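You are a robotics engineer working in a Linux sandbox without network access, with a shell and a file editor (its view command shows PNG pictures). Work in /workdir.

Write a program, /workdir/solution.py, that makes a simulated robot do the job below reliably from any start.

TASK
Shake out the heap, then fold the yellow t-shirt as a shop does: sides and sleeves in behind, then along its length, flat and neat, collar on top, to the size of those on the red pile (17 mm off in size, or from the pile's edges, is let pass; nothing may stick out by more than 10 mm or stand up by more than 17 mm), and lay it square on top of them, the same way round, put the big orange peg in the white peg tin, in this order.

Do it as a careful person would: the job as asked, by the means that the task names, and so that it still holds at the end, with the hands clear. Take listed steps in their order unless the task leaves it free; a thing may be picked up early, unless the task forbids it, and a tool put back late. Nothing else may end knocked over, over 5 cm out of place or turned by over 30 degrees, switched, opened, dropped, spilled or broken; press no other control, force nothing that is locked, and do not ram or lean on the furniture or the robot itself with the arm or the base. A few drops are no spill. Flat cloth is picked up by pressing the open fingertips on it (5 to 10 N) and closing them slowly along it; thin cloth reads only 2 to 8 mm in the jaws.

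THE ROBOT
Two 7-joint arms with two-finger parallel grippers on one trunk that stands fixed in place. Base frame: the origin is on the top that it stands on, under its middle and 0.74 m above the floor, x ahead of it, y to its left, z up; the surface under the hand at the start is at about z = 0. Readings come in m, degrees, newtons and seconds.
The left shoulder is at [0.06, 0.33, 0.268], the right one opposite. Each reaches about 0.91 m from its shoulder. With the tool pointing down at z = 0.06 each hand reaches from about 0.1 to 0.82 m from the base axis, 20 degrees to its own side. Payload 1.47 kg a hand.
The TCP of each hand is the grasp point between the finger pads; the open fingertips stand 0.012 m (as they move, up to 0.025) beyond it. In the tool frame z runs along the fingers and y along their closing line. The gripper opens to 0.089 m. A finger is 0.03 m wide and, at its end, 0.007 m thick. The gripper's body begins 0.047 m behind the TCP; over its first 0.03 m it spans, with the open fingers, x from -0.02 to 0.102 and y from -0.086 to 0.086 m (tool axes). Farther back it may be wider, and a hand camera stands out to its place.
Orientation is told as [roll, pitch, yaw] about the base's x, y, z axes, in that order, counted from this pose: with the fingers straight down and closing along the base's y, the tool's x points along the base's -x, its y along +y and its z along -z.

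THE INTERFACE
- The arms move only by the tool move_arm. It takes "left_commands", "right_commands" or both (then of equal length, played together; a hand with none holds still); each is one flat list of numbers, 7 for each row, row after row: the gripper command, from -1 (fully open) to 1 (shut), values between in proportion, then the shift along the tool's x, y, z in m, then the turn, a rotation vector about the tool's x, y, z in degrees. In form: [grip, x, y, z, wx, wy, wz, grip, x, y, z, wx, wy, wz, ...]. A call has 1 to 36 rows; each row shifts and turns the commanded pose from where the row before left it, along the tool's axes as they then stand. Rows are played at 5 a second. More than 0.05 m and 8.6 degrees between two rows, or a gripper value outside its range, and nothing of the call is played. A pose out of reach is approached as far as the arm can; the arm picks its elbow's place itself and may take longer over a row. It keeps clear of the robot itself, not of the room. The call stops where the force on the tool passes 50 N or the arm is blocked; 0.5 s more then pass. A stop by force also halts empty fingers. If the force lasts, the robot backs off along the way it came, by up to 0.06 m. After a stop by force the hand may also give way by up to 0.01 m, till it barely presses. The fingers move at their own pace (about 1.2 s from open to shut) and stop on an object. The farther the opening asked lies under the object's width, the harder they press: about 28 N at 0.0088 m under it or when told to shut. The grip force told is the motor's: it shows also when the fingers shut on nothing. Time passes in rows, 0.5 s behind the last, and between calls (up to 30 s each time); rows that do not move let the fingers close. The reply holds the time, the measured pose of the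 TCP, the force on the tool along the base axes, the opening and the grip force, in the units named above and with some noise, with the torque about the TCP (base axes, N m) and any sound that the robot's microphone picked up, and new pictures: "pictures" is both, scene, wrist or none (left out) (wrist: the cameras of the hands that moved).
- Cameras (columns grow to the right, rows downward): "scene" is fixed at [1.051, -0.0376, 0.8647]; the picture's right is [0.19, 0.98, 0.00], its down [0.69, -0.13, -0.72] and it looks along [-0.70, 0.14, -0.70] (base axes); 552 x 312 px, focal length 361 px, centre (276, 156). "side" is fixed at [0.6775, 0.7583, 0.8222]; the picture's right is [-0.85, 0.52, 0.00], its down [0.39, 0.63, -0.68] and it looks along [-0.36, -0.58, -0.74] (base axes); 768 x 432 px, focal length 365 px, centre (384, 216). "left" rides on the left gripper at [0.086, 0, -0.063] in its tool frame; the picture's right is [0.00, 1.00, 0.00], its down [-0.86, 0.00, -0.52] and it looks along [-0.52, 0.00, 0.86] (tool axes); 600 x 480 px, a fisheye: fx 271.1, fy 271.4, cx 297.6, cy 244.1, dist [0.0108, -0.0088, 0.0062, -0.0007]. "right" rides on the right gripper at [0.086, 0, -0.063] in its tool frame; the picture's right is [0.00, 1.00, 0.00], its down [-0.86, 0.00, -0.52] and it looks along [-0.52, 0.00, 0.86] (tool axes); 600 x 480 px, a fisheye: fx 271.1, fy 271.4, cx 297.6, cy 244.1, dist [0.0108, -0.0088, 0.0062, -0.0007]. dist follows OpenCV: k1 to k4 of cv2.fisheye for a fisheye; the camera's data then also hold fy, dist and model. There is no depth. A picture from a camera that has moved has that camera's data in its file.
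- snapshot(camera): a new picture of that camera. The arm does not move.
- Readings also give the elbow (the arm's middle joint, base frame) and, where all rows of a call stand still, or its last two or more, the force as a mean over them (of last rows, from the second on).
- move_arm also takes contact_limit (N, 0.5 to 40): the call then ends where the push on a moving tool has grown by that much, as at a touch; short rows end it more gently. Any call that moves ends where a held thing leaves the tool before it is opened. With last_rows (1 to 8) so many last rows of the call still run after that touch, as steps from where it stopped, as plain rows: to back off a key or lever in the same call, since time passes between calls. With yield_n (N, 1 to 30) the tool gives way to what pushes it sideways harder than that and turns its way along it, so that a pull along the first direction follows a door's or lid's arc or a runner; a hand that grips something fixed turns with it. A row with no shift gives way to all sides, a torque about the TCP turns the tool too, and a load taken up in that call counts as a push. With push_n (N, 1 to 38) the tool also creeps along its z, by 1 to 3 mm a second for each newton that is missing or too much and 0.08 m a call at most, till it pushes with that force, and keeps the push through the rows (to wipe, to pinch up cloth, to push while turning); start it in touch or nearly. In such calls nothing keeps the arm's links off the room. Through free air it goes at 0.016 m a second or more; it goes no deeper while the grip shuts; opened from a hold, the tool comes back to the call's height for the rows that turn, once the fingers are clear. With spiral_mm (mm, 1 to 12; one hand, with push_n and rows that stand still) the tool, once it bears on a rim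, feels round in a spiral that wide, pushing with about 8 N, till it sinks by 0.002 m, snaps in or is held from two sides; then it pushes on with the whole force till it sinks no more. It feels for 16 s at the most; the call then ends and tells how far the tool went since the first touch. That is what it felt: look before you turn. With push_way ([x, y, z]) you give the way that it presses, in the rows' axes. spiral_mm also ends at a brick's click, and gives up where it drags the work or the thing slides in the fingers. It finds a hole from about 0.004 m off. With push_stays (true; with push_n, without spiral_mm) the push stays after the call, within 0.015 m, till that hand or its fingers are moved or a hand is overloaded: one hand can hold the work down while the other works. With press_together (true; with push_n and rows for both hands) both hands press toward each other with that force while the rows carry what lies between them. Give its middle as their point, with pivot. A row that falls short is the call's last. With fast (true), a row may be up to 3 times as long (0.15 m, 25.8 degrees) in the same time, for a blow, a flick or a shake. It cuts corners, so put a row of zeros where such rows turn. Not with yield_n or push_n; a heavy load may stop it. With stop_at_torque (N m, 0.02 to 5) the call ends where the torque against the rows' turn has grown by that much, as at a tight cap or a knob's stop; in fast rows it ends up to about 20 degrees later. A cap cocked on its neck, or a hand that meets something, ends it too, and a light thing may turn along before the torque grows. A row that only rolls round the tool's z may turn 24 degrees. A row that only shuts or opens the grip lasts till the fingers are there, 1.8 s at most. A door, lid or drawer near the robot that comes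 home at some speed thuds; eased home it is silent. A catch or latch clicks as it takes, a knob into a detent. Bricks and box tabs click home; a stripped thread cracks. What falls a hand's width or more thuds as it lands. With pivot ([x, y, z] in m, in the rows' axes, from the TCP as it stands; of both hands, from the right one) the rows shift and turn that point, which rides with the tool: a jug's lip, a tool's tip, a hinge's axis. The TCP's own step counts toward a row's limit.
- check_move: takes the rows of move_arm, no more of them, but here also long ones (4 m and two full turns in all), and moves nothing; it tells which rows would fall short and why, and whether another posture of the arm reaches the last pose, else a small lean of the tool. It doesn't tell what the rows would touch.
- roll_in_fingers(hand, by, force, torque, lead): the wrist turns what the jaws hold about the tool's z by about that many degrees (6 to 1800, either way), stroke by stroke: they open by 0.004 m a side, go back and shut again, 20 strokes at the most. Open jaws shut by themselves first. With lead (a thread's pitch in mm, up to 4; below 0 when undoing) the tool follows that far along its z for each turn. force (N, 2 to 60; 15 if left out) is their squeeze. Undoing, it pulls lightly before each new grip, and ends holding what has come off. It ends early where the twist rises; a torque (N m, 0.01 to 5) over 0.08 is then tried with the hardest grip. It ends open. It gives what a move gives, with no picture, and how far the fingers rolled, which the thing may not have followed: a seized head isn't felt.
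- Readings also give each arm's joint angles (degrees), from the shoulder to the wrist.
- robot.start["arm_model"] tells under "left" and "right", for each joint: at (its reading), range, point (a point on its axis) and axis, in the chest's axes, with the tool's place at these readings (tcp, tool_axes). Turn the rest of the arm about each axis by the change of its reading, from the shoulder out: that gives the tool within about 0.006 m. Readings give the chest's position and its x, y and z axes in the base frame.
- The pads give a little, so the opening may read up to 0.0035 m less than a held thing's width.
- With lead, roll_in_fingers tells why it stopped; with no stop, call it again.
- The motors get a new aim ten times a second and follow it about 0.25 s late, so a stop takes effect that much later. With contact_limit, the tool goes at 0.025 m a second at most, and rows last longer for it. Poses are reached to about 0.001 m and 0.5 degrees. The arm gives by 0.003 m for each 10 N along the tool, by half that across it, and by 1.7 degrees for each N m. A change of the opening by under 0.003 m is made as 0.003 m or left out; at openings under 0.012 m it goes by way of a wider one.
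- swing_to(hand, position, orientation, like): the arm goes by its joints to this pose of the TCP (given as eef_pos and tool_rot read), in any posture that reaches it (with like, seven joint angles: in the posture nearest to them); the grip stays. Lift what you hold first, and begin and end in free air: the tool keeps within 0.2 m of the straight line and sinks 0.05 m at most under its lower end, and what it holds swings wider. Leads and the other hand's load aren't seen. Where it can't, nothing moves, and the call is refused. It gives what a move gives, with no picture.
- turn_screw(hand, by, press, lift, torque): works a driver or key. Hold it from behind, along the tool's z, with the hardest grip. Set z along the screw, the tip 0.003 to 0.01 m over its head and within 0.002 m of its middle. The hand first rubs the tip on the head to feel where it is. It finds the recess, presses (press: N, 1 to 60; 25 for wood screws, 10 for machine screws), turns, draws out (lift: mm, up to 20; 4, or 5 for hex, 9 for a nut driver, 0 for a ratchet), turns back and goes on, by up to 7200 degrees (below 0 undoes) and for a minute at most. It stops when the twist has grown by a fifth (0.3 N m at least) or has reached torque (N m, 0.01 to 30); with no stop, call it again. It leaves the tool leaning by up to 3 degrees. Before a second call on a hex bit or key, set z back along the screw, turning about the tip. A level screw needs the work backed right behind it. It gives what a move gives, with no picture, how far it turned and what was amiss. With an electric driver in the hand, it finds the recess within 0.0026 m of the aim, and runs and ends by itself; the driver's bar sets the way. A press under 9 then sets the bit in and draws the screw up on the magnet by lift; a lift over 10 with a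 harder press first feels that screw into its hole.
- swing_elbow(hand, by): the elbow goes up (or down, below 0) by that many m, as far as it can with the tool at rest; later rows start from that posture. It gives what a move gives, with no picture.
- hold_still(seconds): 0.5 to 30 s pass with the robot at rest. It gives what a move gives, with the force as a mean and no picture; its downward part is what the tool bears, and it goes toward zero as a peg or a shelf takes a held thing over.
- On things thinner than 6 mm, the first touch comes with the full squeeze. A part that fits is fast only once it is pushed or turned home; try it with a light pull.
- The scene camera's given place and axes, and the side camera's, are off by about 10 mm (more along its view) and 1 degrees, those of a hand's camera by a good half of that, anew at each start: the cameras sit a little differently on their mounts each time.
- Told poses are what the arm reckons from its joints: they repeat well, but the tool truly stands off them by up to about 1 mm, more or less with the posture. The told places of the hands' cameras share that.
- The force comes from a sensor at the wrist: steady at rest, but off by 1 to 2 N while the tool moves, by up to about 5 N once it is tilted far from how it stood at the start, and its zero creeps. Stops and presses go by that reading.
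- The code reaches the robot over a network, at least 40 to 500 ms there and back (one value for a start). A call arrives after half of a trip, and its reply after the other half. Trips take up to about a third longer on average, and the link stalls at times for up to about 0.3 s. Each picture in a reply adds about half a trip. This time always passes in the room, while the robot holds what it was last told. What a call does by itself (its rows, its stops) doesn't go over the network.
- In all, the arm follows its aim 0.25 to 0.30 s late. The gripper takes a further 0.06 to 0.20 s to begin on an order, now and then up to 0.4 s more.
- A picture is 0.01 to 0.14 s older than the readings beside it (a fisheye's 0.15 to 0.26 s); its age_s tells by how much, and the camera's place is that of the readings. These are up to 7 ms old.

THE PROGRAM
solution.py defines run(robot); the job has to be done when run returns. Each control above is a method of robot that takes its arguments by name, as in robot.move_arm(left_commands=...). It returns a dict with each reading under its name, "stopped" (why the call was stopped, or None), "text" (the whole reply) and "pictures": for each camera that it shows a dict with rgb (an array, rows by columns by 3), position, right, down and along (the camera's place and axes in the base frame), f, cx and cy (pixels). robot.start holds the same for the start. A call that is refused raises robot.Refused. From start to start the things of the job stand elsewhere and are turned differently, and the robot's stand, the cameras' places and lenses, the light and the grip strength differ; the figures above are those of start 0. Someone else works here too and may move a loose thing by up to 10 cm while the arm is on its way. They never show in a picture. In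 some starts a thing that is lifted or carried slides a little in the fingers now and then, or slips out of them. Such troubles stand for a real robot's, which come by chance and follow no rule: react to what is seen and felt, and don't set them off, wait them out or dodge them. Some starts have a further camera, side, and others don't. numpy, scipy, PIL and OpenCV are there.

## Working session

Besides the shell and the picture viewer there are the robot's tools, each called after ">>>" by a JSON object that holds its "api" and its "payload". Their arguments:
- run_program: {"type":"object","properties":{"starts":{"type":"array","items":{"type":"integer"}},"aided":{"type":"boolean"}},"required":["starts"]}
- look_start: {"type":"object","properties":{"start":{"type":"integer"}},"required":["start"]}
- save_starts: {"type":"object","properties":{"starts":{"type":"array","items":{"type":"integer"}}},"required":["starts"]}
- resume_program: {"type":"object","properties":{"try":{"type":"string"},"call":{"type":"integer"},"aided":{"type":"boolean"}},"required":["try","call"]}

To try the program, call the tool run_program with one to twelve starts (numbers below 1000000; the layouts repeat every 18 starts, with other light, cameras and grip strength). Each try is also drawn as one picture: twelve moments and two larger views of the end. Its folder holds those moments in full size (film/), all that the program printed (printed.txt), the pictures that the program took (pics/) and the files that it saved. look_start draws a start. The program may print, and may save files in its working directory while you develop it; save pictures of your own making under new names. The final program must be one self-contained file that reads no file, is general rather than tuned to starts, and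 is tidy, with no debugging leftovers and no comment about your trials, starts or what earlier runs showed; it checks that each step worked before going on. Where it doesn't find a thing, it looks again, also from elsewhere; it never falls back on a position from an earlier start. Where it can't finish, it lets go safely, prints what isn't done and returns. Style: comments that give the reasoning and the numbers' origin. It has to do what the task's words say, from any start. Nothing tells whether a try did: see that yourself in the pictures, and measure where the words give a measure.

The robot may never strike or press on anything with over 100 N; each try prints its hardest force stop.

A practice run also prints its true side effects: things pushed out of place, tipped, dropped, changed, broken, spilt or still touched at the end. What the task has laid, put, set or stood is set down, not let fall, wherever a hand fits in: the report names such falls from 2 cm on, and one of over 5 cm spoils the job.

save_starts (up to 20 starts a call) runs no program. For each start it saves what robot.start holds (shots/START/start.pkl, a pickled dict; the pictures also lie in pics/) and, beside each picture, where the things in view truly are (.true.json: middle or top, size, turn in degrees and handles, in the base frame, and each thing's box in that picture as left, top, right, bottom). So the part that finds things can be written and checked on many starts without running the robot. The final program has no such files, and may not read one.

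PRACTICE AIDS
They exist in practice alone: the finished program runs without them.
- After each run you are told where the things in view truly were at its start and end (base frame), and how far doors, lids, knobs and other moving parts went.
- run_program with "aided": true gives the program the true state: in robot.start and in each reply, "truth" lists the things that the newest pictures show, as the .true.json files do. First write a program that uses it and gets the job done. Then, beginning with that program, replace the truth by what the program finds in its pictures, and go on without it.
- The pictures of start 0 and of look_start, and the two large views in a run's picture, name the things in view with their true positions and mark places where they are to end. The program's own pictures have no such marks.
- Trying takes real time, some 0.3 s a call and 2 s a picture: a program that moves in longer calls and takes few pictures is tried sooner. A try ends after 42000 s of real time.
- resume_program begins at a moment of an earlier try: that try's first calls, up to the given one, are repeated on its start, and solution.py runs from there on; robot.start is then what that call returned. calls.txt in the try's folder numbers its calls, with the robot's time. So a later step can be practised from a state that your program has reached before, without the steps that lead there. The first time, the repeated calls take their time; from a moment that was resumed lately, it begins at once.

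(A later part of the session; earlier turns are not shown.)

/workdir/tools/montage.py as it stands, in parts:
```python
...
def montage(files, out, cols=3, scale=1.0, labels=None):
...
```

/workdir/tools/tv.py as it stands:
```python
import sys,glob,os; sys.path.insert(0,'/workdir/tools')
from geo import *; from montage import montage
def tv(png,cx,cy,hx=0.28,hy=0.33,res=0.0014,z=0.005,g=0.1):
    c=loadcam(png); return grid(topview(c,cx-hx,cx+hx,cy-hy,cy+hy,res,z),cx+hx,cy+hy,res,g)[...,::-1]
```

>>> {"api": "run_program", "payload": {"starts": [0,18,36,4,22,40,1,19,3,21,8,26], "aided": true}}

```text
start 0: the program ran to its end; ended at 114 s after 29 calls; force stops 0; side effects: none; picture: runs/011_start0/film.png
truly, at the start (base frame, m): yellow t-shirt middle [0.572, 0.541, 0.032], its own corners (two of the hem, then the upper outer ends) [[0.494, 0.527, 0.001], [0.565, 0.544, 0.001], [0.633, 0.45, 0.001], [0.508, 0.611, 0.001]], the middle of its top edge [0.658, 0.529, 0.005], 20% lying open; big orange peg middle [0.241, -0.28, 0.008], turned 5.0 degrees; white peg tin top [0.376, -0.403, 0.004], turned 172.0 degrees; folded red t-shirt middle [0.24, 0.526, 0.031], turned -110.0 degrees; folded red t-shirt middle [0.236, 0.533, 0.01], turned -112.0 degrees; teal swim shorts middle [0.545, -0.371, 0.031], its own corners (two of the hem, then the upper outer ends) [[0.502, -0.339, 0.001], [0.531, -0.451, 0.001], [0.578, -0.413, 0.004], [0.599, -0.378, 0.001]], the middle of its top edge [0.655, -0.394, 0.02], 24% lying open; white peg tin middle [0.376, -0.403, 0.03], turned -98.0 degrees
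truly, at the end (base frame, m): yellow t-shirt middle [0.371, 0.018, 0.007], its own corners (two of the hem, then the upper outer ends) [[0.246, -0.13, 0.014], [0.249, 0.145, 0.018], [0.437, 0.195, 0.001], [0.449, -0.144, 0.001]], the middle of its top edge [0.547, 0.017, 0.002], 72% lying open; big orange peg middle [0.376, -0.402, 0.012], turned 6.0 degrees; white peg tin top [0.376, -0.402, 0.004], turned 172.0 degrees; teal swim shorts middle [0.545, -0.371, 0.031], its own corners (two of the hem, then the upper outer ends) [[0.502, -0.339, 0.001], [0.531, -0.451, 0.001], [0.578, -0.413, 0.004], [0.599, -0.378, 0.001]], the middle of its top edge [0.655, -0.394, 0.02], 24% lying open; white peg tin middle [0.376, -0.402, 0.03], turned -98.0 degrees; orange hand towel middle [0.79, 0.152, 0.573], its own corners [[0.786, 0.301, 0.428], [0.772, 0.008, 0.423], [0.793, 0.004, 0.432], [0.798, 0.301, 0.427]], 5% lying open
real 1619

start 18: the program ran to its end; ended at 106 s after 29 calls; force stops 0; side effects: none; picture: runs/011_start18/film.png
truly, at the start (base frame, m): yellow t-shirt middle [0.572, 0.541, 0.032], its own corners (two of the hem, then the upper outer ends) [[0.494, 0.527, 0.001], [0.565, 0.544, 0.001], [0.633, 0.45, 0.001], [0.508, 0.611, 0.001]], the middle of its top edge [0.658, 0.529, 0.005], 20% lying open; big orange peg middle [0.241, -0.28, 0.008], turned 5.0 degrees; white peg tin top [0.376, -0.403, 0.004], turned 172.0 degrees; folded red t-shirt middle [0.24, 0.526, 0.031], turned -110.0 degrees; folded red t-shirt middle [0.236, 0.533, 0.01], turned -112.0 degrees; white peg tin middle [0.376, -0.403, 0.03], turned -98.0 degrees
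truly, at the end (base frame, m): yellow t-shirt middle [0.369, -0.001, 0.007], its own corners (two of the hem, then the upper outer ends) [[0.242, -0.132, 0.025], [0.239, 0.147, 0.017], [0.458, 0.196, 0.009], [0.4, -0.173, 0.001]], the middle of its top edge [0.547, -0.021, 0.002], 72% lying open; big orange peg middle [0.376, -0.402, 0.012], turned 5.0 degrees; white peg tin top [0.376, -0.402, 0.004], turned 172.0 degrees; teal swim shorts middle [0.545, -0.371, 0.031], its own corners (two of the hem, then the upper outer ends) [[0.502, -0.339, 0.001], [0.531, -0.451, 0.001], [0.578, -0.413, 0.004], [0.599, -0.378, 0.001]], the middle of its top edge [0.655, -0.394, 0.02], 24% lying open; white peg tin middle [0.376, -0.402, 0.03], turned -98.0 degrees; orange hand towel middle [0.79, 0.152, 0.573], its own corners [[0.786, 0.301, 0.428], [0.772, 0.008, 0.423], [0.793, 0.004, 0.432], [0.798, 0.301, 0.427]], 5% lying open
real 1503

start 36: the program ran to its end; ended at 111 s after 29 calls; force stops 0; side effects: none; picture: runs/011_start36/film.png
truly, at the start (base frame, m): yellow t-shirt middle [0.572, 0.541, 0.032], its own corners (two of the hem, then the upper outer ends) [[0.494, 0.527, 0.001], [0.565, 0.544, 0.001], [0.633, 0.45, 0.001], [0.508, 0.611, 0.001]], the middle of its top edge [0.658, 0.529, 0.005], 20% lying open; big orange peg middle [0.241, -0.28, 0.008], turned 5.0 degrees; white peg tin top [0.376, -0.403, 0.004], turned 172.0 degrees; folded red t-shirt middle [0.24, 0.526, 0.031], turned -110.0 degrees
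truly, at the end (base frame, m): yellow t-shirt middle [0.349, 0.018, 0.008], its own corners (two of the hem, then the upper outer ends) [[0.244, -0.126, 0.021], [0.239, 0.148, 0.02], [0.397, 0.202, 0.001], [0.431, -0.14, 0.001]], the middle of its top edge [0.523, 0.024, 0.002], 69% lying open; big orange peg middle [0.377, -0.405, 0.012], turned 6.0 degrees; white peg tin top [0.377, -0.404, 0.004], turned 172.0 degrees; teal swim shorts middle [0.545, -0.371, 0.031], its own corners (two of the hem, then the upper outer ends) [[0.502, -0.339, 0.001], [0.531, -0.451, 0.001], [0.578, -0.413, 0.004], [0.599, -0.378, 0.001]], the middle of its top edge [0.655, -0.394, 0.02], 24% lying open; white peg tin middle [0.377, -0.404, 0.03], turned -98.0 degrees; orange hand towel middle [0.79, 0.152, 0.573], its own corners [[0.786, 0.301, 0.428], [0.772, 0.008, 0.423], [0.793, 0.004, 0.432], [0.798, 0.301, 0.427]], 5% lying open
real 1567

start 4: the program ran to its end; ended at 104 s after 29 calls; force stops 0; side effects: none; picture: runs/011_start4/film.png
truly, at the start (base frame, m): yellow t-shirt middle [0.595, 0.464, 0.032], its own corners (two of the hem, then the upper outer ends) [[0.517, 0.479, 0.001], [0.59, 0.469, 0.001], [0.619, 0.356, 0.001], [0.561, 0.552, 0.001]], the middle of its top edge [0.671, 0.422, 0.005], 20% lying open; big orange peg middle [0.309, -0.285, 0.008], turned -2.0 degrees; white peg tin top [0.42, -0.354, 0.004], turned -151.0 degrees; white peg tin middle [0.42, -0.354, 0.03], turned -61.0 degrees; folded red t-shirt middle [0.304, 0.53, 0.031], turned -102.0 degrees; folded red t-shirt middle [0.299, 0.537, 0.01], turned -105.0 degrees
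truly, at the end (base frame, m): yellow t-shirt middle [0.352, 0.065, 0.013], its own corners (two of the hem, then the upper outer ends) [[0.29, -0.107, 0.007], [0.223, 0.125, 0.014], [0.522, 0.198, 0.001], [0.342, -0.082, 0.003]], the middle of its top edge [0.465, -0.008, 0.006], 43% lying open; big orange peg middle [0.42, -0.355, 0.012], turned -2.0 degrees; white peg tin top [0.42, -0.355, 0.004], turned -151.0 degrees; white peg tin middle [0.42, -0.355, 0.03], turned -61.0 degrees; teal swim shorts middle [0.595, -0.371, 0.031], its own corners (two of the hem, then the upper outer ends) [[0.552, -0.339, 0.001], [0.581, -0.451, 0.001], [0.628, -0.413, 0.004], [0.649, -0.379, 0.001]], the middle of its top edge [0.705, -0.394, 0.02], 24% lying open
real 1608

start 22: the program ran to its end; ended at 97 s after 28 calls; force stops 0; side effects: none; picture: runs/011_start22/film.png
truly, at the start (base frame, m): yellow t-shirt middle [0.595, 0.464, 0.032], its own corners (two of the hem, then the upper outer ends) [[0.517, 0.479, 0.001], [0.59, 0.469, 0.001], [0.619, 0.356, 0.001], [0.561, 0.552, 0.001]], the middle of its top edge [0.671, 0.422, 0.005], 20% lying open; big orange peg middle [0.309, -0.285, 0.008], turned -2.0 degrees; white peg tin top [0.42, -0.354, 0.004], turned -151.0 degrees; white peg tin middle [0.42, -0.354, 0.03], turned -61.0 degrees; folded red t-shirt middle [0.304, 0.53, 0.031], turned -102.0 degrees; folded red t-shirt middle [0.299, 0.537, 0.01], turned -105.0 degrees; teal swim shorts middle [0.595, -0.371, 0.031], its own corners (two of the hem, then the upper outer ends) [[0.552, -0.339, 0.001], [0.581, -0.451, 0.001], [0.628, -0.413, 0.004], [0.649, -0.379, 0.001]], the middle of its top edge [0.705, -0.394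, 0.02], 24% lying open
truly, at the end (base frame, m): yellow t-shirt middle [0.48, 0.101, 0.02], its own corners (two of the hem, then the upper outer ends) [[0.478, 0.055, 0.004], [0.475, 0.114, 0.01], [0.541, 0.209, 0.018], [0.53, -0.15, 0.017]], the middle of its top edge [0.471, 0.045, 0.002], 25% lying open; big orange peg middle [0.422, -0.355, 0.012], turned -3.0 degrees; white peg tin top [0.42, -0.354, 0.004], turned -151.0 degrees; white peg tin middle [0.42, -0.354, 0.03], turned -61.0 degrees; teal swim shorts middle [0.595, -0.371, 0.031], its own corners (two of the hem, then the upper outer ends) [[0.552, -0.339, 0.001], [0.581, -0.451, 0.001], [0.628, -0.413, 0.004], [0.649, -0.379, 0.001]], the middle of its top edge [0.705, -0.394, 0.02], 24% lying open
real 907

start 40: the program ran to its end; ended at 107 s after 29 calls; force stops 0; side effects: none; picture: runs/011_start40/film.png
truly, at the start (base frame, m): yellow t-shirt middle [0.595, 0.464, 0.032], its own corners (two of the hem, then the upper outer ends) [[0.517, 0.479, 0.001], [0.59, 0.469, 0.001], [0.619, 0.356, 0.001], [0.561, 0.552, 0.001]], the middle of its top edge [0.671, 0.422, 0.005], 20% lying open; big orange peg middle [0.309, -0.285, 0.008], turned -2.0 degrees; white peg tin top [0.42, -0.354, 0.004], turned -151.0 degrees; folded red t-shirt middle [0.304, 0.53, 0.031], turned -102.0 degrees; folded red t-shirt middle [0.299, 0.537, 0.01], turned -105.0 degrees; white peg tin middle [0.42, -0.354, 0.03], turned -61.0 degrees
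truly, at the end (base frame, m): yellow t-shirt middle [0.42, 0.002, 0.007], its own corners (two of the hem, then the upper outer ends) [[0.279, -0.129, 0.024], [0.284, 0.144, 0.015], [0.502, 0.183, 0.008], [0.49, -0.146, 0.001]], the middle of its top edge [0.601, -0.018, 0.002], 73% lying open; big orange peg middle [0.419, -0.354, 0.012], turned -3.0 degrees; white peg tin top [0.42, -0.354, 0.004], turned -151.0 degrees; white peg tin middle [0.42, -0.354, 0.03], turned -61.0 degrees; teal swim shorts middle [0.595, -0.371, 0.031], its own corners (two of the hem, then the upper outer ends) [[0.552, -0.339, 0.001], [0.581, -0.451, 0.001], [0.628, -0.413, 0.004], [0.649, -0.379, 0.001]], the middle of its top edge [0.705, -0.394, 0.02], 24% lying open
real 1696

start 1: the program ran to its end; ended at 135 s after 35 calls; force stops 3, the hardest at 59 N; side effects: none; picture: runs/011_start1/film.png
truly, at the start (base frame, m): yellow t-shirt middle [0.58, 0.581, 0.032], its own corners (two of the hem, then the upper outer ends) [[0.502, 0.573, 0.001], [0.574, 0.585, 0.001], [0.635, 0.486, 0.001], [0.521, 0.655, 0.001]], the middle of its top edge [0.665, 0.563, 0.005], 20% lying open; big orange peg middle [0.297, -0.254, 0.008], turned -26.0 degrees; white peg tin top [0.372, -0.382, 0.004], turned -163.0 degrees; folded red t-shirt middle [0.329, 0.521, 0.031], turned -66.0 degrees; white peg tin middle [0.372, -0.382, 0.03], turned -73.0 degrees; folded red t-shirt middle [0.321, 0.523, 0.01], turned -68.0 degrees
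truly, at the end (base frame, m): yellow t-shirt middle [0.579, 0.579, 0.029], its own corners (two of the hem, then the upper outer ends) [[0.501, 0.573, 0.001], [0.574, 0.583, 0.001], [0.61, 0.482, 0.008], [0.521, 0.655, 0.001]], the middle of its top edge [0.667, 0.562, 0.005], 21% lying open; big orange peg middle [0.372, -0.382, 0.012], turned -26.0 degrees; white peg tin top [0.373, -0.383, 0.004], turned -163.0 degrees; folded red t-shirt middle [0.329, 0.521, 0.031], turned -66.0 degrees; folded blue swim shorts middle [0.573, 0.215, -0.177], turned -89.0 degrees; folded red t-shirt middle [0.321, 0.523, 0.01], turned -68.0 degrees
real 438

start 19: the program ran to its end; ended at 106 s after 35 calls; force stops 1, the hardest at 50 N; side effects: none; picture: runs/011_start19/film.png
truly, at the start (base frame, m): yellow t-shirt middle [0.581, 0.581, 0.032], its own corners (two of the hem, then the upper outer ends) [[0.502, 0.572, 0.001], [0.574, 0.585, 0.001], [0.635, 0.485, 0.001], [0.522, 0.655, 0.001]], the middle of its top edge [0.666, 0.563, 0.005], 20% lying open; big orange peg middle [0.297, -0.254, 0.008], turned -26.0 degrees; white peg tin top [0.372, -0.382, 0.004], turned -163.0 degrees; folded red t-shirt middle [0.329, 0.52, 0.031], turned -66.0 degrees; folded red t-shirt middle [0.321, 0.523, 0.01], turned -68.0 degrees; white peg tin middle [0.372, -0.382, 0.03], turned -73.0 degrees; teal swim shorts middle [0.595, -0.371, 0.031], its own corners (two of the hem, then the upper outer ends) [[0.552, -0.339, 0.001], [0.581, -0.451, 0.001], [0.628, -0.413, 0.004], [0.649, -0.379, 0.001]], the middle of its top edge [0.705, -0.394, 0.02], 24% lying open
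truly, at the end (base frame, m): yellow t-shirt middle [0.579, 0.579, 0.029], its own corners (two of the hem, then the upper outer ends) [[0.501, 0.573, 0.001], [0.574, 0.583, 0.001], [0.602, 0.485, 0.008], [0.522, 0.655, 0.001]], the middle of its top edge [0.667, 0.562, 0.005], 20% lying open; big orange peg middle [0.372, -0.381, 0.012], turned -26.0 degrees; white peg tin top [0.373, -0.382, 0.004], turned -163.0 degrees; folded red t-shirt middle [0.329, 0.52, 0.031], turned -66.0 degrees; folded red t-shirt middle [0.321, 0.523, 0.01], turned -68.0 degrees
real 370

start 3: the program ran to its end; ended at 109 s after 29 calls; force stops 0; side effects: none; picture: runs/011_start3/film.png
truly, at the start (base frame, m): yellow t-shirt middle [0.621, 0.594, 0.032], its own corners (two of the hem, then the upper outer ends) [[0.541, 0.592, 0.001], [0.614, 0.598, 0.001], [0.667, 0.494, 0.001], [0.568, 0.673, 0.001]], the middle of its top edge [0.704, 0.568, 0.005], 21% lying open; big orange peg middle [0.297, -0.214, 0.008], turned 7.0 degrees; white peg tin top [0.399, -0.333, 0.004], turned -173.0 degrees; folded red t-shirt middle [0.335, 0.575, 0.031], turned -90.0 degrees; folded red t-shirt middle [0.329, 0.58, 0.01], turned -93.0 degrees; white peg tin middle [0.399, -0.333, 0.03], turned -83.0 degrees; teal swim shorts middle [0.595, -0.321, 0.031], its own corners (two of the hem, then the upper outer ends) [[0.552, -0.289, 0.001], [0.581, -0.401, 0.001], [0.628, -0.363, 0.004], [0.649, -0.329, 0.001]], the middle of its top edge [0.705, -0.344, 0.02], 24% lying open
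truly, at the end (base frame, m): yellow t-shirt middle [0.407, 0.069, 0.007], its own corners (two of the hem, then the upper outer ends) [[0.244, -0.065, 0.018], [0.25, 0.203, 0.008], [0.497, 0.243, 0.001], [0.469, -0.119, 0.001]], the middle of its top edge [0.599, 0.047, 0.002], 78% lying open; big orange peg middle [0.35, -0.229, 0.008], turned 6.0 degrees; white peg tin top [0.401, -0.332, 0.004], turned -172.0 degrees; white peg tin middle [0.401, -0.332, 0.03], turned -82.0 degrees
real 1453

start 21: the program ran to its end; ended at 113 s after 29 calls; force stops 0; side effects: none; picture: runs/011_start21/film.png
truly, at the start (base frame, m): yellow t-shirt middle [0.621, 0.594, 0.032], its own corners (two of the hem, then the upper outer ends) [[0.541, 0.592, 0.001], [0.614, 0.598, 0.001], [0.667, 0.494, 0.001], [0.568, 0.673, 0.001]], the middle of its top edge [0.704, 0.568, 0.005], 21% lying open; big orange peg middle [0.297, -0.214, 0.008], turned 7.0 degrees; white peg tin top [0.399, -0.333, 0.004], turned -173.0 degrees; folded red t-shirt middle [0.335, 0.575, 0.031], turned -90.0 degrees; folded red t-shirt middle [0.329, 0.58, 0.01], turned -93.0 degrees; white peg tin middle [0.399, -0.333, 0.03], turned -83.0 degrees; teal swim shorts middle [0.595, -0.321, 0.031], its own corners (two of the hem, then the upper outer ends) [[0.552, -0.289, 0.001], [0.581, -0.401, 0.001], [0.628, -0.363, 0.004], [0.649, -0.329, 0.001]], the middle of its top edge [0.705, -0.344, 0.02], 24% lying open
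truly, at the end (base frame, m): yellow t-shirt middle [0.426, 0.053, 0.009], its own corners (two of the hem, then the upper outer ends) [[0.287, -0.063, 0.019], [0.289, 0.215, 0.017], [0.549, 0.242, 0.01], [0.476, -0.106, 0.007]], the middle of its top edge [0.589, 0.008, 0.002], 69% lying open; big orange peg middle [0.398, -0.332, 0.012], turned 8.0 degrees; white peg tin top [0.399, -0.332, 0.004], turned -172.0 degrees; white peg tin middle [0.399, -0.332, 0.03], turned -82.0 degrees; teal swim shorts middle [0.595, -0.321, 0.031], its own corners (two of the hem, then the upper outer ends) [[0.552, -0.289, 0.001], [0.581, -0.401, 0.001], [0.628, -0.363, 0.004], [0.649, -0.329, 0.001]], the middle of its top edge [0.705, -0.344, 0.02], 24% lying open
real 1568

start 8: the program ran to its end; ended at 110 s after 29 calls; force stops 0; side effects: none; picture: runs/011_start8/film.png
truly, at the start (base frame, m): yellow t-shirt middle [0.582, 0.424, 0.032], its own corners (two of the hem, then the upper outer ends) [[0.502, 0.422, 0.001], [0.575, 0.428, 0.001], [0.627, 0.324, 0.001], [0.529, 0.503, 0.001]], the middle of its top edge [0.664, 0.398, 0.005], 21% lying open; big orange peg middle [0.311, -0.376, 0.008], turned 3.0 degrees; white peg tin top [0.398, -0.558, 0.004], turned -179.0 degrees; folded red t-shirt middle [0.35, 0.328, 0.031], turned -106.0 degrees; folded red t-shirt middle [0.346, 0.335, 0.01], turned -108.0 degrees; white peg tin middle [0.398, -0.558, 0.03], turned -89.0 degrees
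truly, at the end (base frame, m): yellow t-shirt middle [0.379, -0.011, 0.007], its own corners (two of the hem, then the upper outer ends) [[0.245, -0.142, 0.019], [0.246, 0.138, 0.015], [0.491, 0.178, 0.001], [0.454, -0.168, 0.001]], the middle of its top edge [0.554, -0.045, 0.002], 73% lying open; big orange peg middle [0.397, -0.56, 0.012], turned 3.0 degrees; white peg tin top [0.398, -0.558, 0.004], turned -179.0 degrees; folded red t-shirt middle [0.35, 0.328, 0.031], turned -106.0 degrees; folded red t-shirt middle [0.346, 0.335, 0.01], turned -108.0 degrees
real 1574

start 26: the program ran to its end; ended at 113 s after 29 calls; force stops 0; side effects: none; picture: runs/011_start26/film.png
truly, at the start (base frame, m): yellow t-shirt middle [0.582, 0.424, 0.032], its own corners (two of the hem, then the upper outer ends) [[0.502, 0.422, 0.001], [0.575, 0.428, 0.001], [0.627, 0.324, 0.001], [0.529, 0.503, 0.001]], the middle of its top edge [0.664, 0.398, 0.005], 21% lying open; big orange peg middle [0.311, -0.376, 0.008], turned 3.0 degrees; white peg tin top [0.398, -0.558, 0.004], turned -179.0 degrees; folded red t-shirt middle [0.35, 0.328, 0.031], turned -106.0 degrees; folded red t-shirt middle [0.346, 0.335, 0.01], turned -108.0 degrees
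truly, at the end (base frame, m): yellow t-shirt middle [0.394, 0.007, 0.009], its own corners (two of the hem, then the upper outer ends) [[0.286, -0.135, 0.02], [0.296, 0.127, 0.007], [0.451, 0.152, 0.008], [0.476, -0.153, 0.001]], the middle of its top edge [0.566, 0.017, 0.002], 66% lying open; big orange peg middle [0.398, -0.558, 0.012], turned 3.0 degrees; white peg tin top [0.398, -0.558, 0.004], turned -179.0 degrees; folded red t-shirt middle [0.35, 0.328, 0.031], turned -106.0 degrees; folded red t-shirt middle [0.346, 0.335, 0.01], turned -108.0 degrees
real 1570
```

```bash
cd /workdir && cat > tools/stage.py <<'E'
import sys,glob,re,os; sys.path.insert(0,'/workdir/tools')
from tv import *
def pics(run,cam): return sorted(glob.glob(f'/workdir/runs/{run}/pics/*_{cam}.png'))
E
cat > /tmp/a.py <<'E'
import sys; sys.path.insert(0,'/workdir/tools')
from stage import *
ims=[];lab=[]
for s in (0,18,36,40,3,8,26,21):
    P=pics(f'011_start{s}','right')
    for p in P[-3:]:
        ims.append(tv(p,0.40,0.02,0.24,0.28,0.0019)); lab.append(f'{s} {p[-13:-10]}')
montage(ims,'view/a.png',6,1.0,lab)
E
python /tmp/a.py; grep -E "LOOK|WIDTH|>|!!" runs/011_start0/log.txt | cut -c1-200; grep -A30 "^d " runs/011_start1/log.txt | cut -c1-220 | head -12
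```

```text
      > stopped in row 3 (right hand): the force on the tool changed by as much as was asked; the commanded pose now lies on the row's line, as far along as the tool got
      > stopped in row 2 (left hand): the force on the tool changed by as much as was asked; the commanded pose now lies on the row's line, as far along as the tool got
      !! left off by 0.007, wanted [0.3  0.23 0.36]
      !! right off by 0.008, wanted [ 0.3  -0.21  0.36]
WIDTH 0.4049
LOOK lay1
LOOK lay2
LOOK lay2
d 165.0685828218625
#16 move_arm t=58.1 (+5.1) real 80 
      l [0.5711, 0.5012, 0.2747] [0.0, 0.1, -104.8] F [0.8, -0.1, -0.1] o 0.0 q [6, 13, -28, 94, 6, 74, 52]
#17 move_arm t=63.1 (+5.0) real 23 
      l [0.3988, -0.1631, 0.5413] [33.5, -11.2, -123.4] F [0.5, -0.2, 0.5] o 0.0 q [37, 5, 22, 74, -7, 67, 119]
#18 move_arm t=67.4 (+4.3) real 15 
      l [0.4196, 0.2651, 0.1084] [-0.1, 0.0, -90.1] F [0.3, -0.1, -0.3] o 0.0 q [12, -8, -2, 148, 0, 41, 100]
      r [0.4013, -0.1938, 0.219] [-0.2, 15.2, 89.9] F [0.6, 0.1, -0.1] o 0.0889 q [26, -14, 3, 132, -13, 69, 125]
      Y corners [[0.608, 0.466, 0.008], [0.682, 0.538, 0.002], [0.597, 0.67, 0.004], [0.477, 0.627, 0.004]] 
      Y own [[0.501, 0.573, 0.001], [0.574, 0.583, 0.001], [0.61, 0.482, 0.008], [0.521, 0.655, 0.001]] neck [0.667, 0.562, 0.005] c [0.579, 0.579, 0.029] top 0.102 open 0.21
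#19 move_arm t=70.6 (+3.2) real 9 
      l [0.4201, 0.2722, 0.1058] [-0.6, -2.2, -88.5] F [4.1, 14.4, -6.8] o 0.0 q [12, -8, -3, 148, 3, 40, 98]
```

View /workdir/view/a.png

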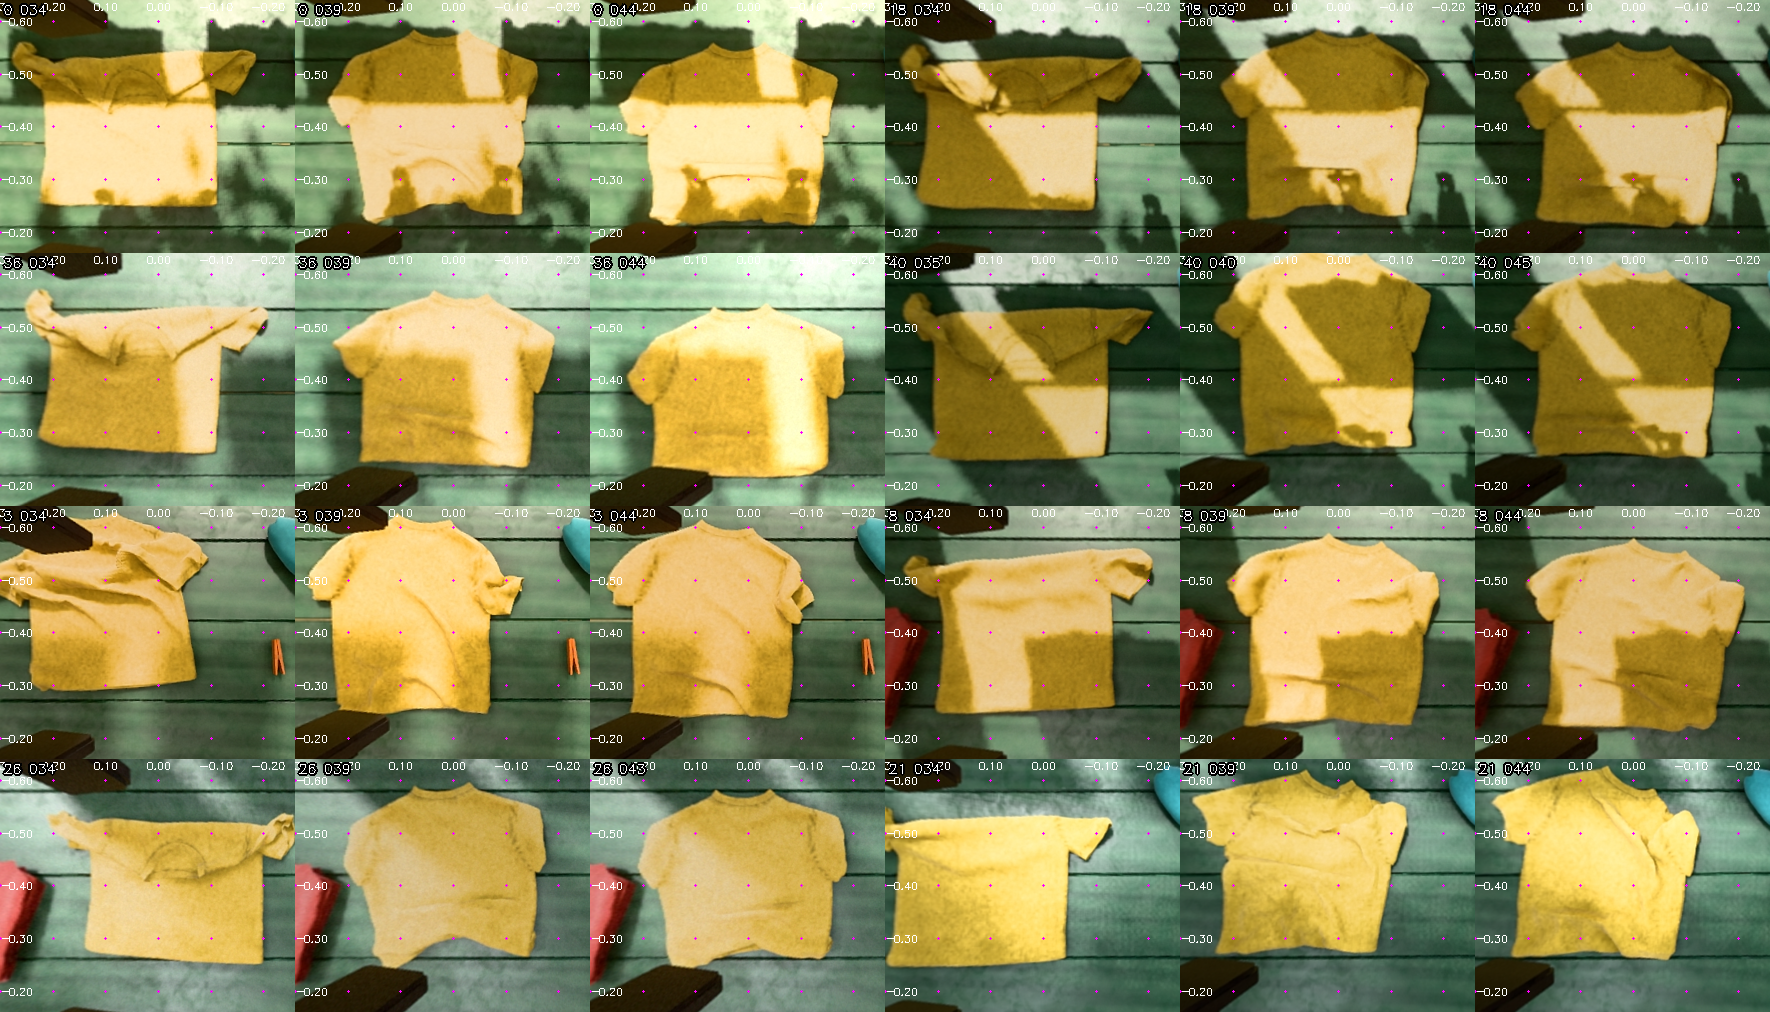

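```bash
cd /workdir && cat > /tmp/a.py <<'E'
import sys; sys.path.insert(0,'/workdir/tools')
from stage import *
ims=[];lab=[]
for s,k in ((26,-3),(26,-2),(26,-1),(8,-3),(8,-2),(36,-1)):
    p=pics(f'011_start{s}','left')[k]
    ims.append(tv(p,0.41,0.01,0.22,0.27,0.0009)); lab.append(f'{s} {p[-12:-9]}')
montage(ims,'view/a.png',3,1.0,lab)
E
python /tmp/a.py; grep -E "^#|LOOK|Y own| [lr] " runs/011_start26/log.txt | tail -48 | cut -c1-190
```

```text
#16 move_arm t=54.9 (+5.1) real 91 
      l [0.5647, 0.3432, 0.2746] [0.1, -0.1, -110.9] F [0.1, -0.1, -0.6] o 0.0043 q [14, 6, -17, 103, 2, 72, 66]
#17 move_arm t=59.2 (+4.3) real 96 
      l [0.4012, -0.1997, 0.5417] [33.3, -11.6, -123.4] F [-0.1, 0.0, 0.3] o 0.0041 q [43, 13, 20, 64, -12, 70, 122]
#18 move_arm t=63.3 (+4.1) real 93 
      l [0.4189, 0.2307, 0.1108] [-0.1, 0.1, -90.0] F [0.2, -0.3, 0.0] o 0.0041 q [17, -8, -1, 146, 0, 41, 106]
      r [0.4, -0.2296, 0.2202] [-0.1, 14.7, 90.1] F [0.0, -0.3, 0.0] o 0.0883 q [23, -17, 1, 136, -14, 68, 120]
      Y own [[0.479, -0.107, 0.002], [0.408, 0.048, 0.002], [0.419, 0.224, 0.084], [0.388, -0.141, 0.01]] neck [0.331, 0.092, 0.004] c [0.418, 0.059, 0.023] top 0.1 open 0.36
#19 move_arm t=68.0 (+4.7) real 123 
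      l [0.419, 0.2305, 0.111] [-0.1, 0.1, -90.0] F [0.4, -0.2, 0.0] o 0.0041 q [17, -8, -1, 146, 0, 41, 106]
      r [0.3928, -0.1201, 0.0299] [-0.7, 0.2, 175.3] F [-1.2, 2.7, 12.2] o 0.0043 q [35, 8, -2, 146, 2, 25, 35]
#20 move_arm t=71.8 (+3.8) real 105 
      l [0.3003, 0.1499, 0.3603] [0.2, 0.1, -90.0] F [0.4, -0.3, -0.2] o 0.0041 q [27, -34, 7, 126, 4, 88, 123]
      r [0.3003, -0.15, 0.3603] [0.1, 0.1, 89.5] F [0.1, 0.3, -0.2] o 0.0036 q [28, -34, 6, 126, 4, 88, 123]
#21 move_arm t=76.0 (+4.2) real 101 
      l [0.3003, 0.2193, 0.3591] [0.1, 0.0, -89.9] F [0.1, -1.0, -0.3] o 0.0024 q [24, -41, 0, 130, 0, 91, 114]
      r [0.3007, -0.2193, 0.36] [0.1, 0.0, 89.6] F [0.1, 0.5, -0.4] o 0.0036 q [25, -41, 0, 130, 0, 91, 115]
      Y own [[0.305, -0.181, 0.019], [0.314, 0.116, 0.019], [0.3, 0.2, 0.333], [0.3, -0.213, 0.347]] neck [0.273, -0.023, 0.245] c [0.303, -0.028, 0.224] top 0.355 open 0.16
#22 move_arm t=81.1 (+5.1) real 130 
      l [0.531, 0.2308, 0.1267] [0.0, -0.1, -90.0] F [0.0, 0.1, -0.1] o 0.0305 q [16, 10, -4, 123, 1, 47, 101]
      r [0.531, -0.2309, 0.1257] [0.0, 0.3, 90.0] F [-0.1, 0.1, -0.3] o 0.0295 q [18, 10, -6, 123, 1, 47, 101]
LOOK lay1
#23 move_arm t=83.4 (+2.3) real 21 
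      l [0.3804, 0.0996, 0.3303] [0.1, 12.0, -90.0] F [0.1, 0.1, -0.2] o 0.0888 q [29, -10, 11, 110, -7, 88, 130]
      r [0.3802, -0.1005, 0.3309] [-0.1, 11.9, 90.0] F [-0.1, 0.0, -0.2] o 0.0888 q [30, -10, 10, 110, -7, 88, 131]
      Y own [[0.3, -0.186, 0.002], [0.327, 0.124, 0.002], [0.522, 0.19, 0.008], [0.522, -0.231, 0.036]] neck [0.415, -0.023, 0.008] c [0.416, -0.028, 0.007] top 0.036 open 0.61
#24 move_arm t=90.1 (+6.7) real 164 
      l [0.597, 0.1206, 0.4398] [6.2, -2.3, -90.2] F [0.2, 0.0, -0.2] o 0.0065 q [23, 22, -2, 54, 1, 97, 111]
      r [0.5977, -0.1207, 0.4398] [-6.5, -2.5, 90.2] F [0.0, 0.0, -0.2] o 0.0043 q [22, 22, -1, 55, 0, 96, 111]
#25 move_arm t=96.2 (+6.1) real 170 
      l [0.2724, 0.1186, 0.1222] [0.2, -0.1, -89.7] F [0.0, 0.0, 0.1] o 0.0305 q [35, -25, 10, 160, 6, 45, 131]
      r [0.2692, -0.1194, 0.1237] [0.2, -0.1, 89.9] F [0.2, 0.0, 0.1] o 0.0295 q [39, -25, 6, 160, 4, 46, 132]
LOOK lay2
#26 move_arm t=98.6 (+2.4) real 10 
      l [0.46, 0.1, 0.3296] [0.1, 11.8, -90.0] F [0.0, -0.1, -0.1] o 0.0888 q [28, 2, 7, 98, -10, 87, 126]
      r [0.4596, -0.0995, 0.3302] [-0.2, 12.0, 90.2] F [-0.1, -0.2, 0.0] o 0.0888 q [30, 2, 5, 97, -10, 88, 126]
      Y own [[0.296, -0.135, 0.015], [0.294, 0.132, 0.013], [0.461, 0.149, 0.005], [0.493, -0.133, 0.001]] neck [0.579, 0.028, 0.002] c [0.407, 0.009, 0.01] top 0.052 open 0.64
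#27 move_arm t=104.7 (+6.1) real 141 
      l [0.5977, 0.1203, 0.4399] [6.4, -2.2, -90.3] F [-0.1, -0.3, -0.1] o 0.006 q [23, 22, -3, 55, 1, 97, 111]
      r [0.5975, -0.121, 0.4399] [-6.2, -2.2, 89.9] F [0.0, 0.4, -0.5] o 0.0072 q [24, 22, -4, 54, 2, 97, 111]
#28 move_arm t=110.1 (+5.4) real 186 
      l [0.2695, 0.1185, 0.1245] [0.0, 0.0, -90.1] F [0.1, 0.0, -0.3] o 0.03 q [36, -26, 10, 160, 6, 46, 130]
      r [0.2702, -0.1192, 0.1227] [-0.2, -0.2, 90.1] F [0.1, 0.2, -0.1] o 0.0305 q [39, -25, 7, 160, 4, 45, 132]
LOOK lay2
#29 move_arm t=112.5 (+2.4) real 9 
      l [0.4609, 0.1013, 0.3297] [0.2, 11.8, -89.7] F [0.0, -0.2, 0.1] o 0.0888 q [26, 2, 9, 97, -10, 88, 126]
      r [0.4605, -0.1006, 0.3301] [-0.1, 12.0, 90.0] F [-0.2, 0.0, -0.1] o 0.0888 q [30, 2, 5, 97, -10, 88, 126]
      Y own [[0.286, -0.135, 0.02], [0.296, 0.127, 0.007], [0.451, 0.152, 0.008], [0.476, -0.153, 0.001]] neck [0.566, 0.017, 0.002] c [0.394, 0.007, 0.009] top 0.046 open 0.66
```

View /workdir/view/a.png

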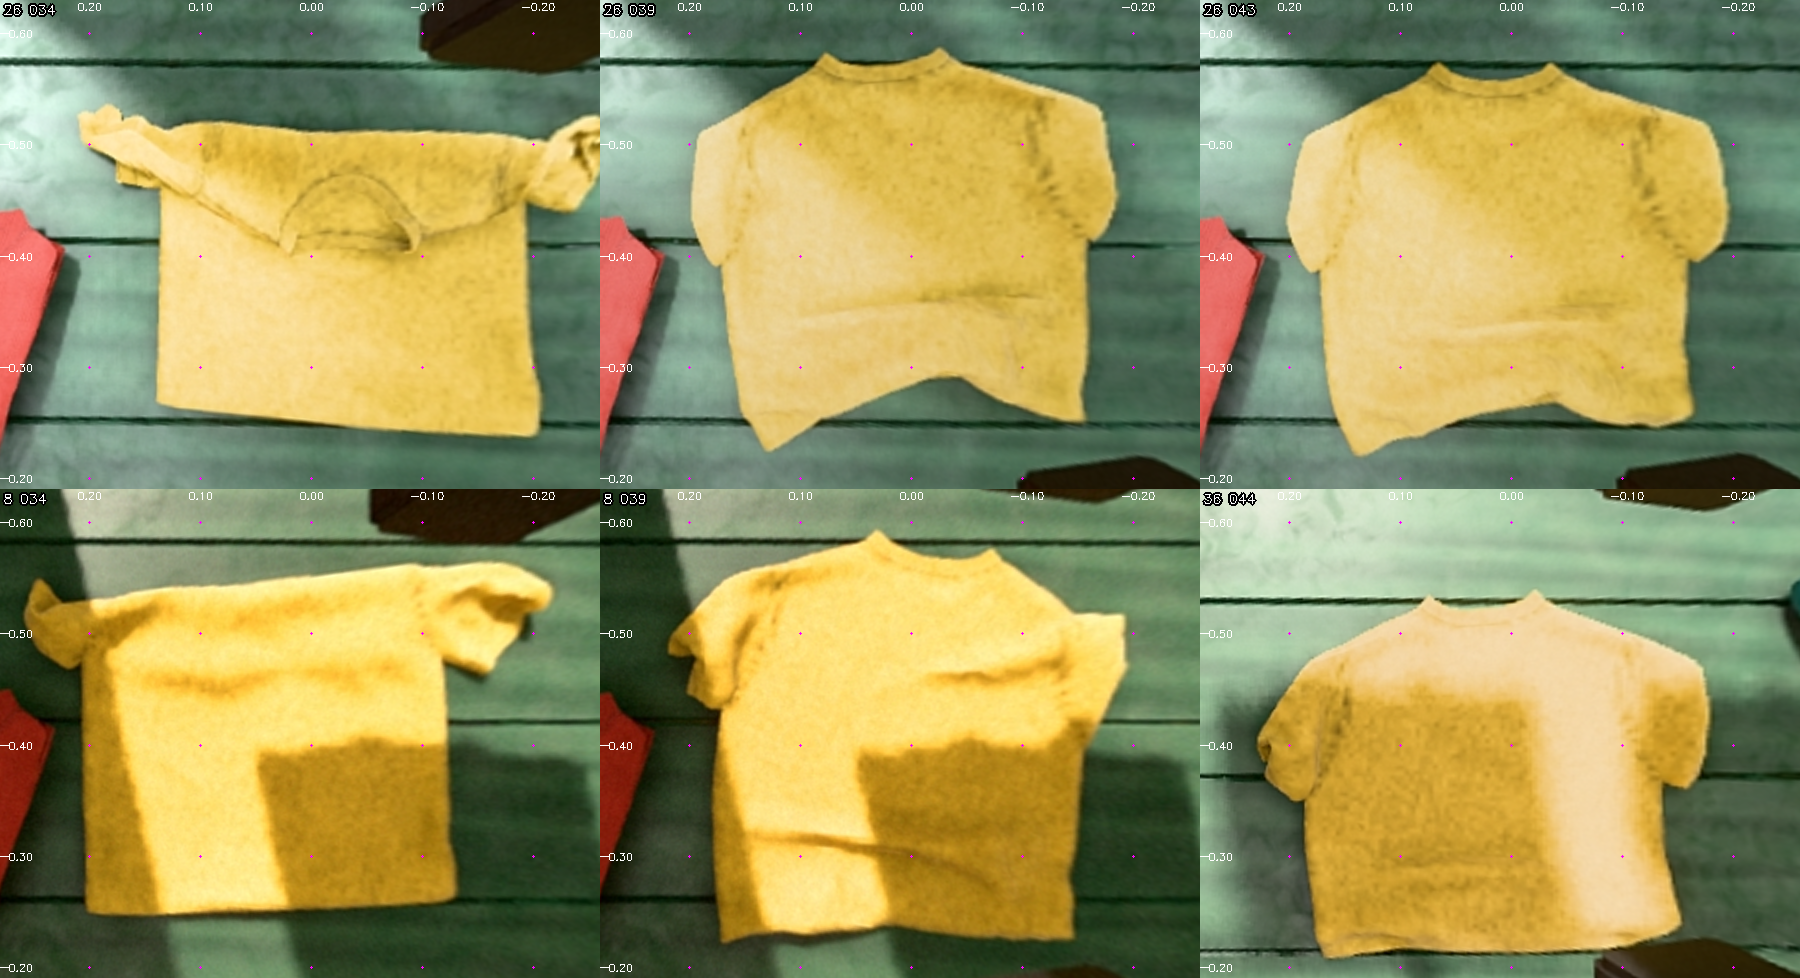

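```bash
cd /workdir
cat > /tmp/a.py <<'E'
import sys; sys.path.insert(0,'/workdir/tools')
from stage import *
ims=[];lab=[]
for s in (0,36,3):
    P=pics(f'011_start{s}','left')
    for p in P[1:6]:
        ims.append(tv(p,0.36,0.25,0.45,0.5,0.0028,0)); lab.append(f'{s} {p[-12:-9]}')
montage(ims,'view/a.png',5,1.0,lab)
E
python /tmp/a.py; cat runs/011_start0/pics/003_left.json; ls runs/011_start0/pics | grep png | tr '\n' ' '
```

```text
000_left.png 000_right.png 000_scene.png 000_side.png 005_left.png 005_right.png 006_left.png 006_right.png 007_left.png 007_right.png 009_left.png 009_right.png 010_left.png 010_right.png 012_right.png 013_right.png 015_right.png 019_right.png 022_left.png 026_left.png 026_right.png 031_left.png 031_right.png 034_left.png 034_right.png 039_left.png 039_right.png 044_left.png 044_right.png cat: runs/011_start0/pics/003_left.json: No such file or directory
```

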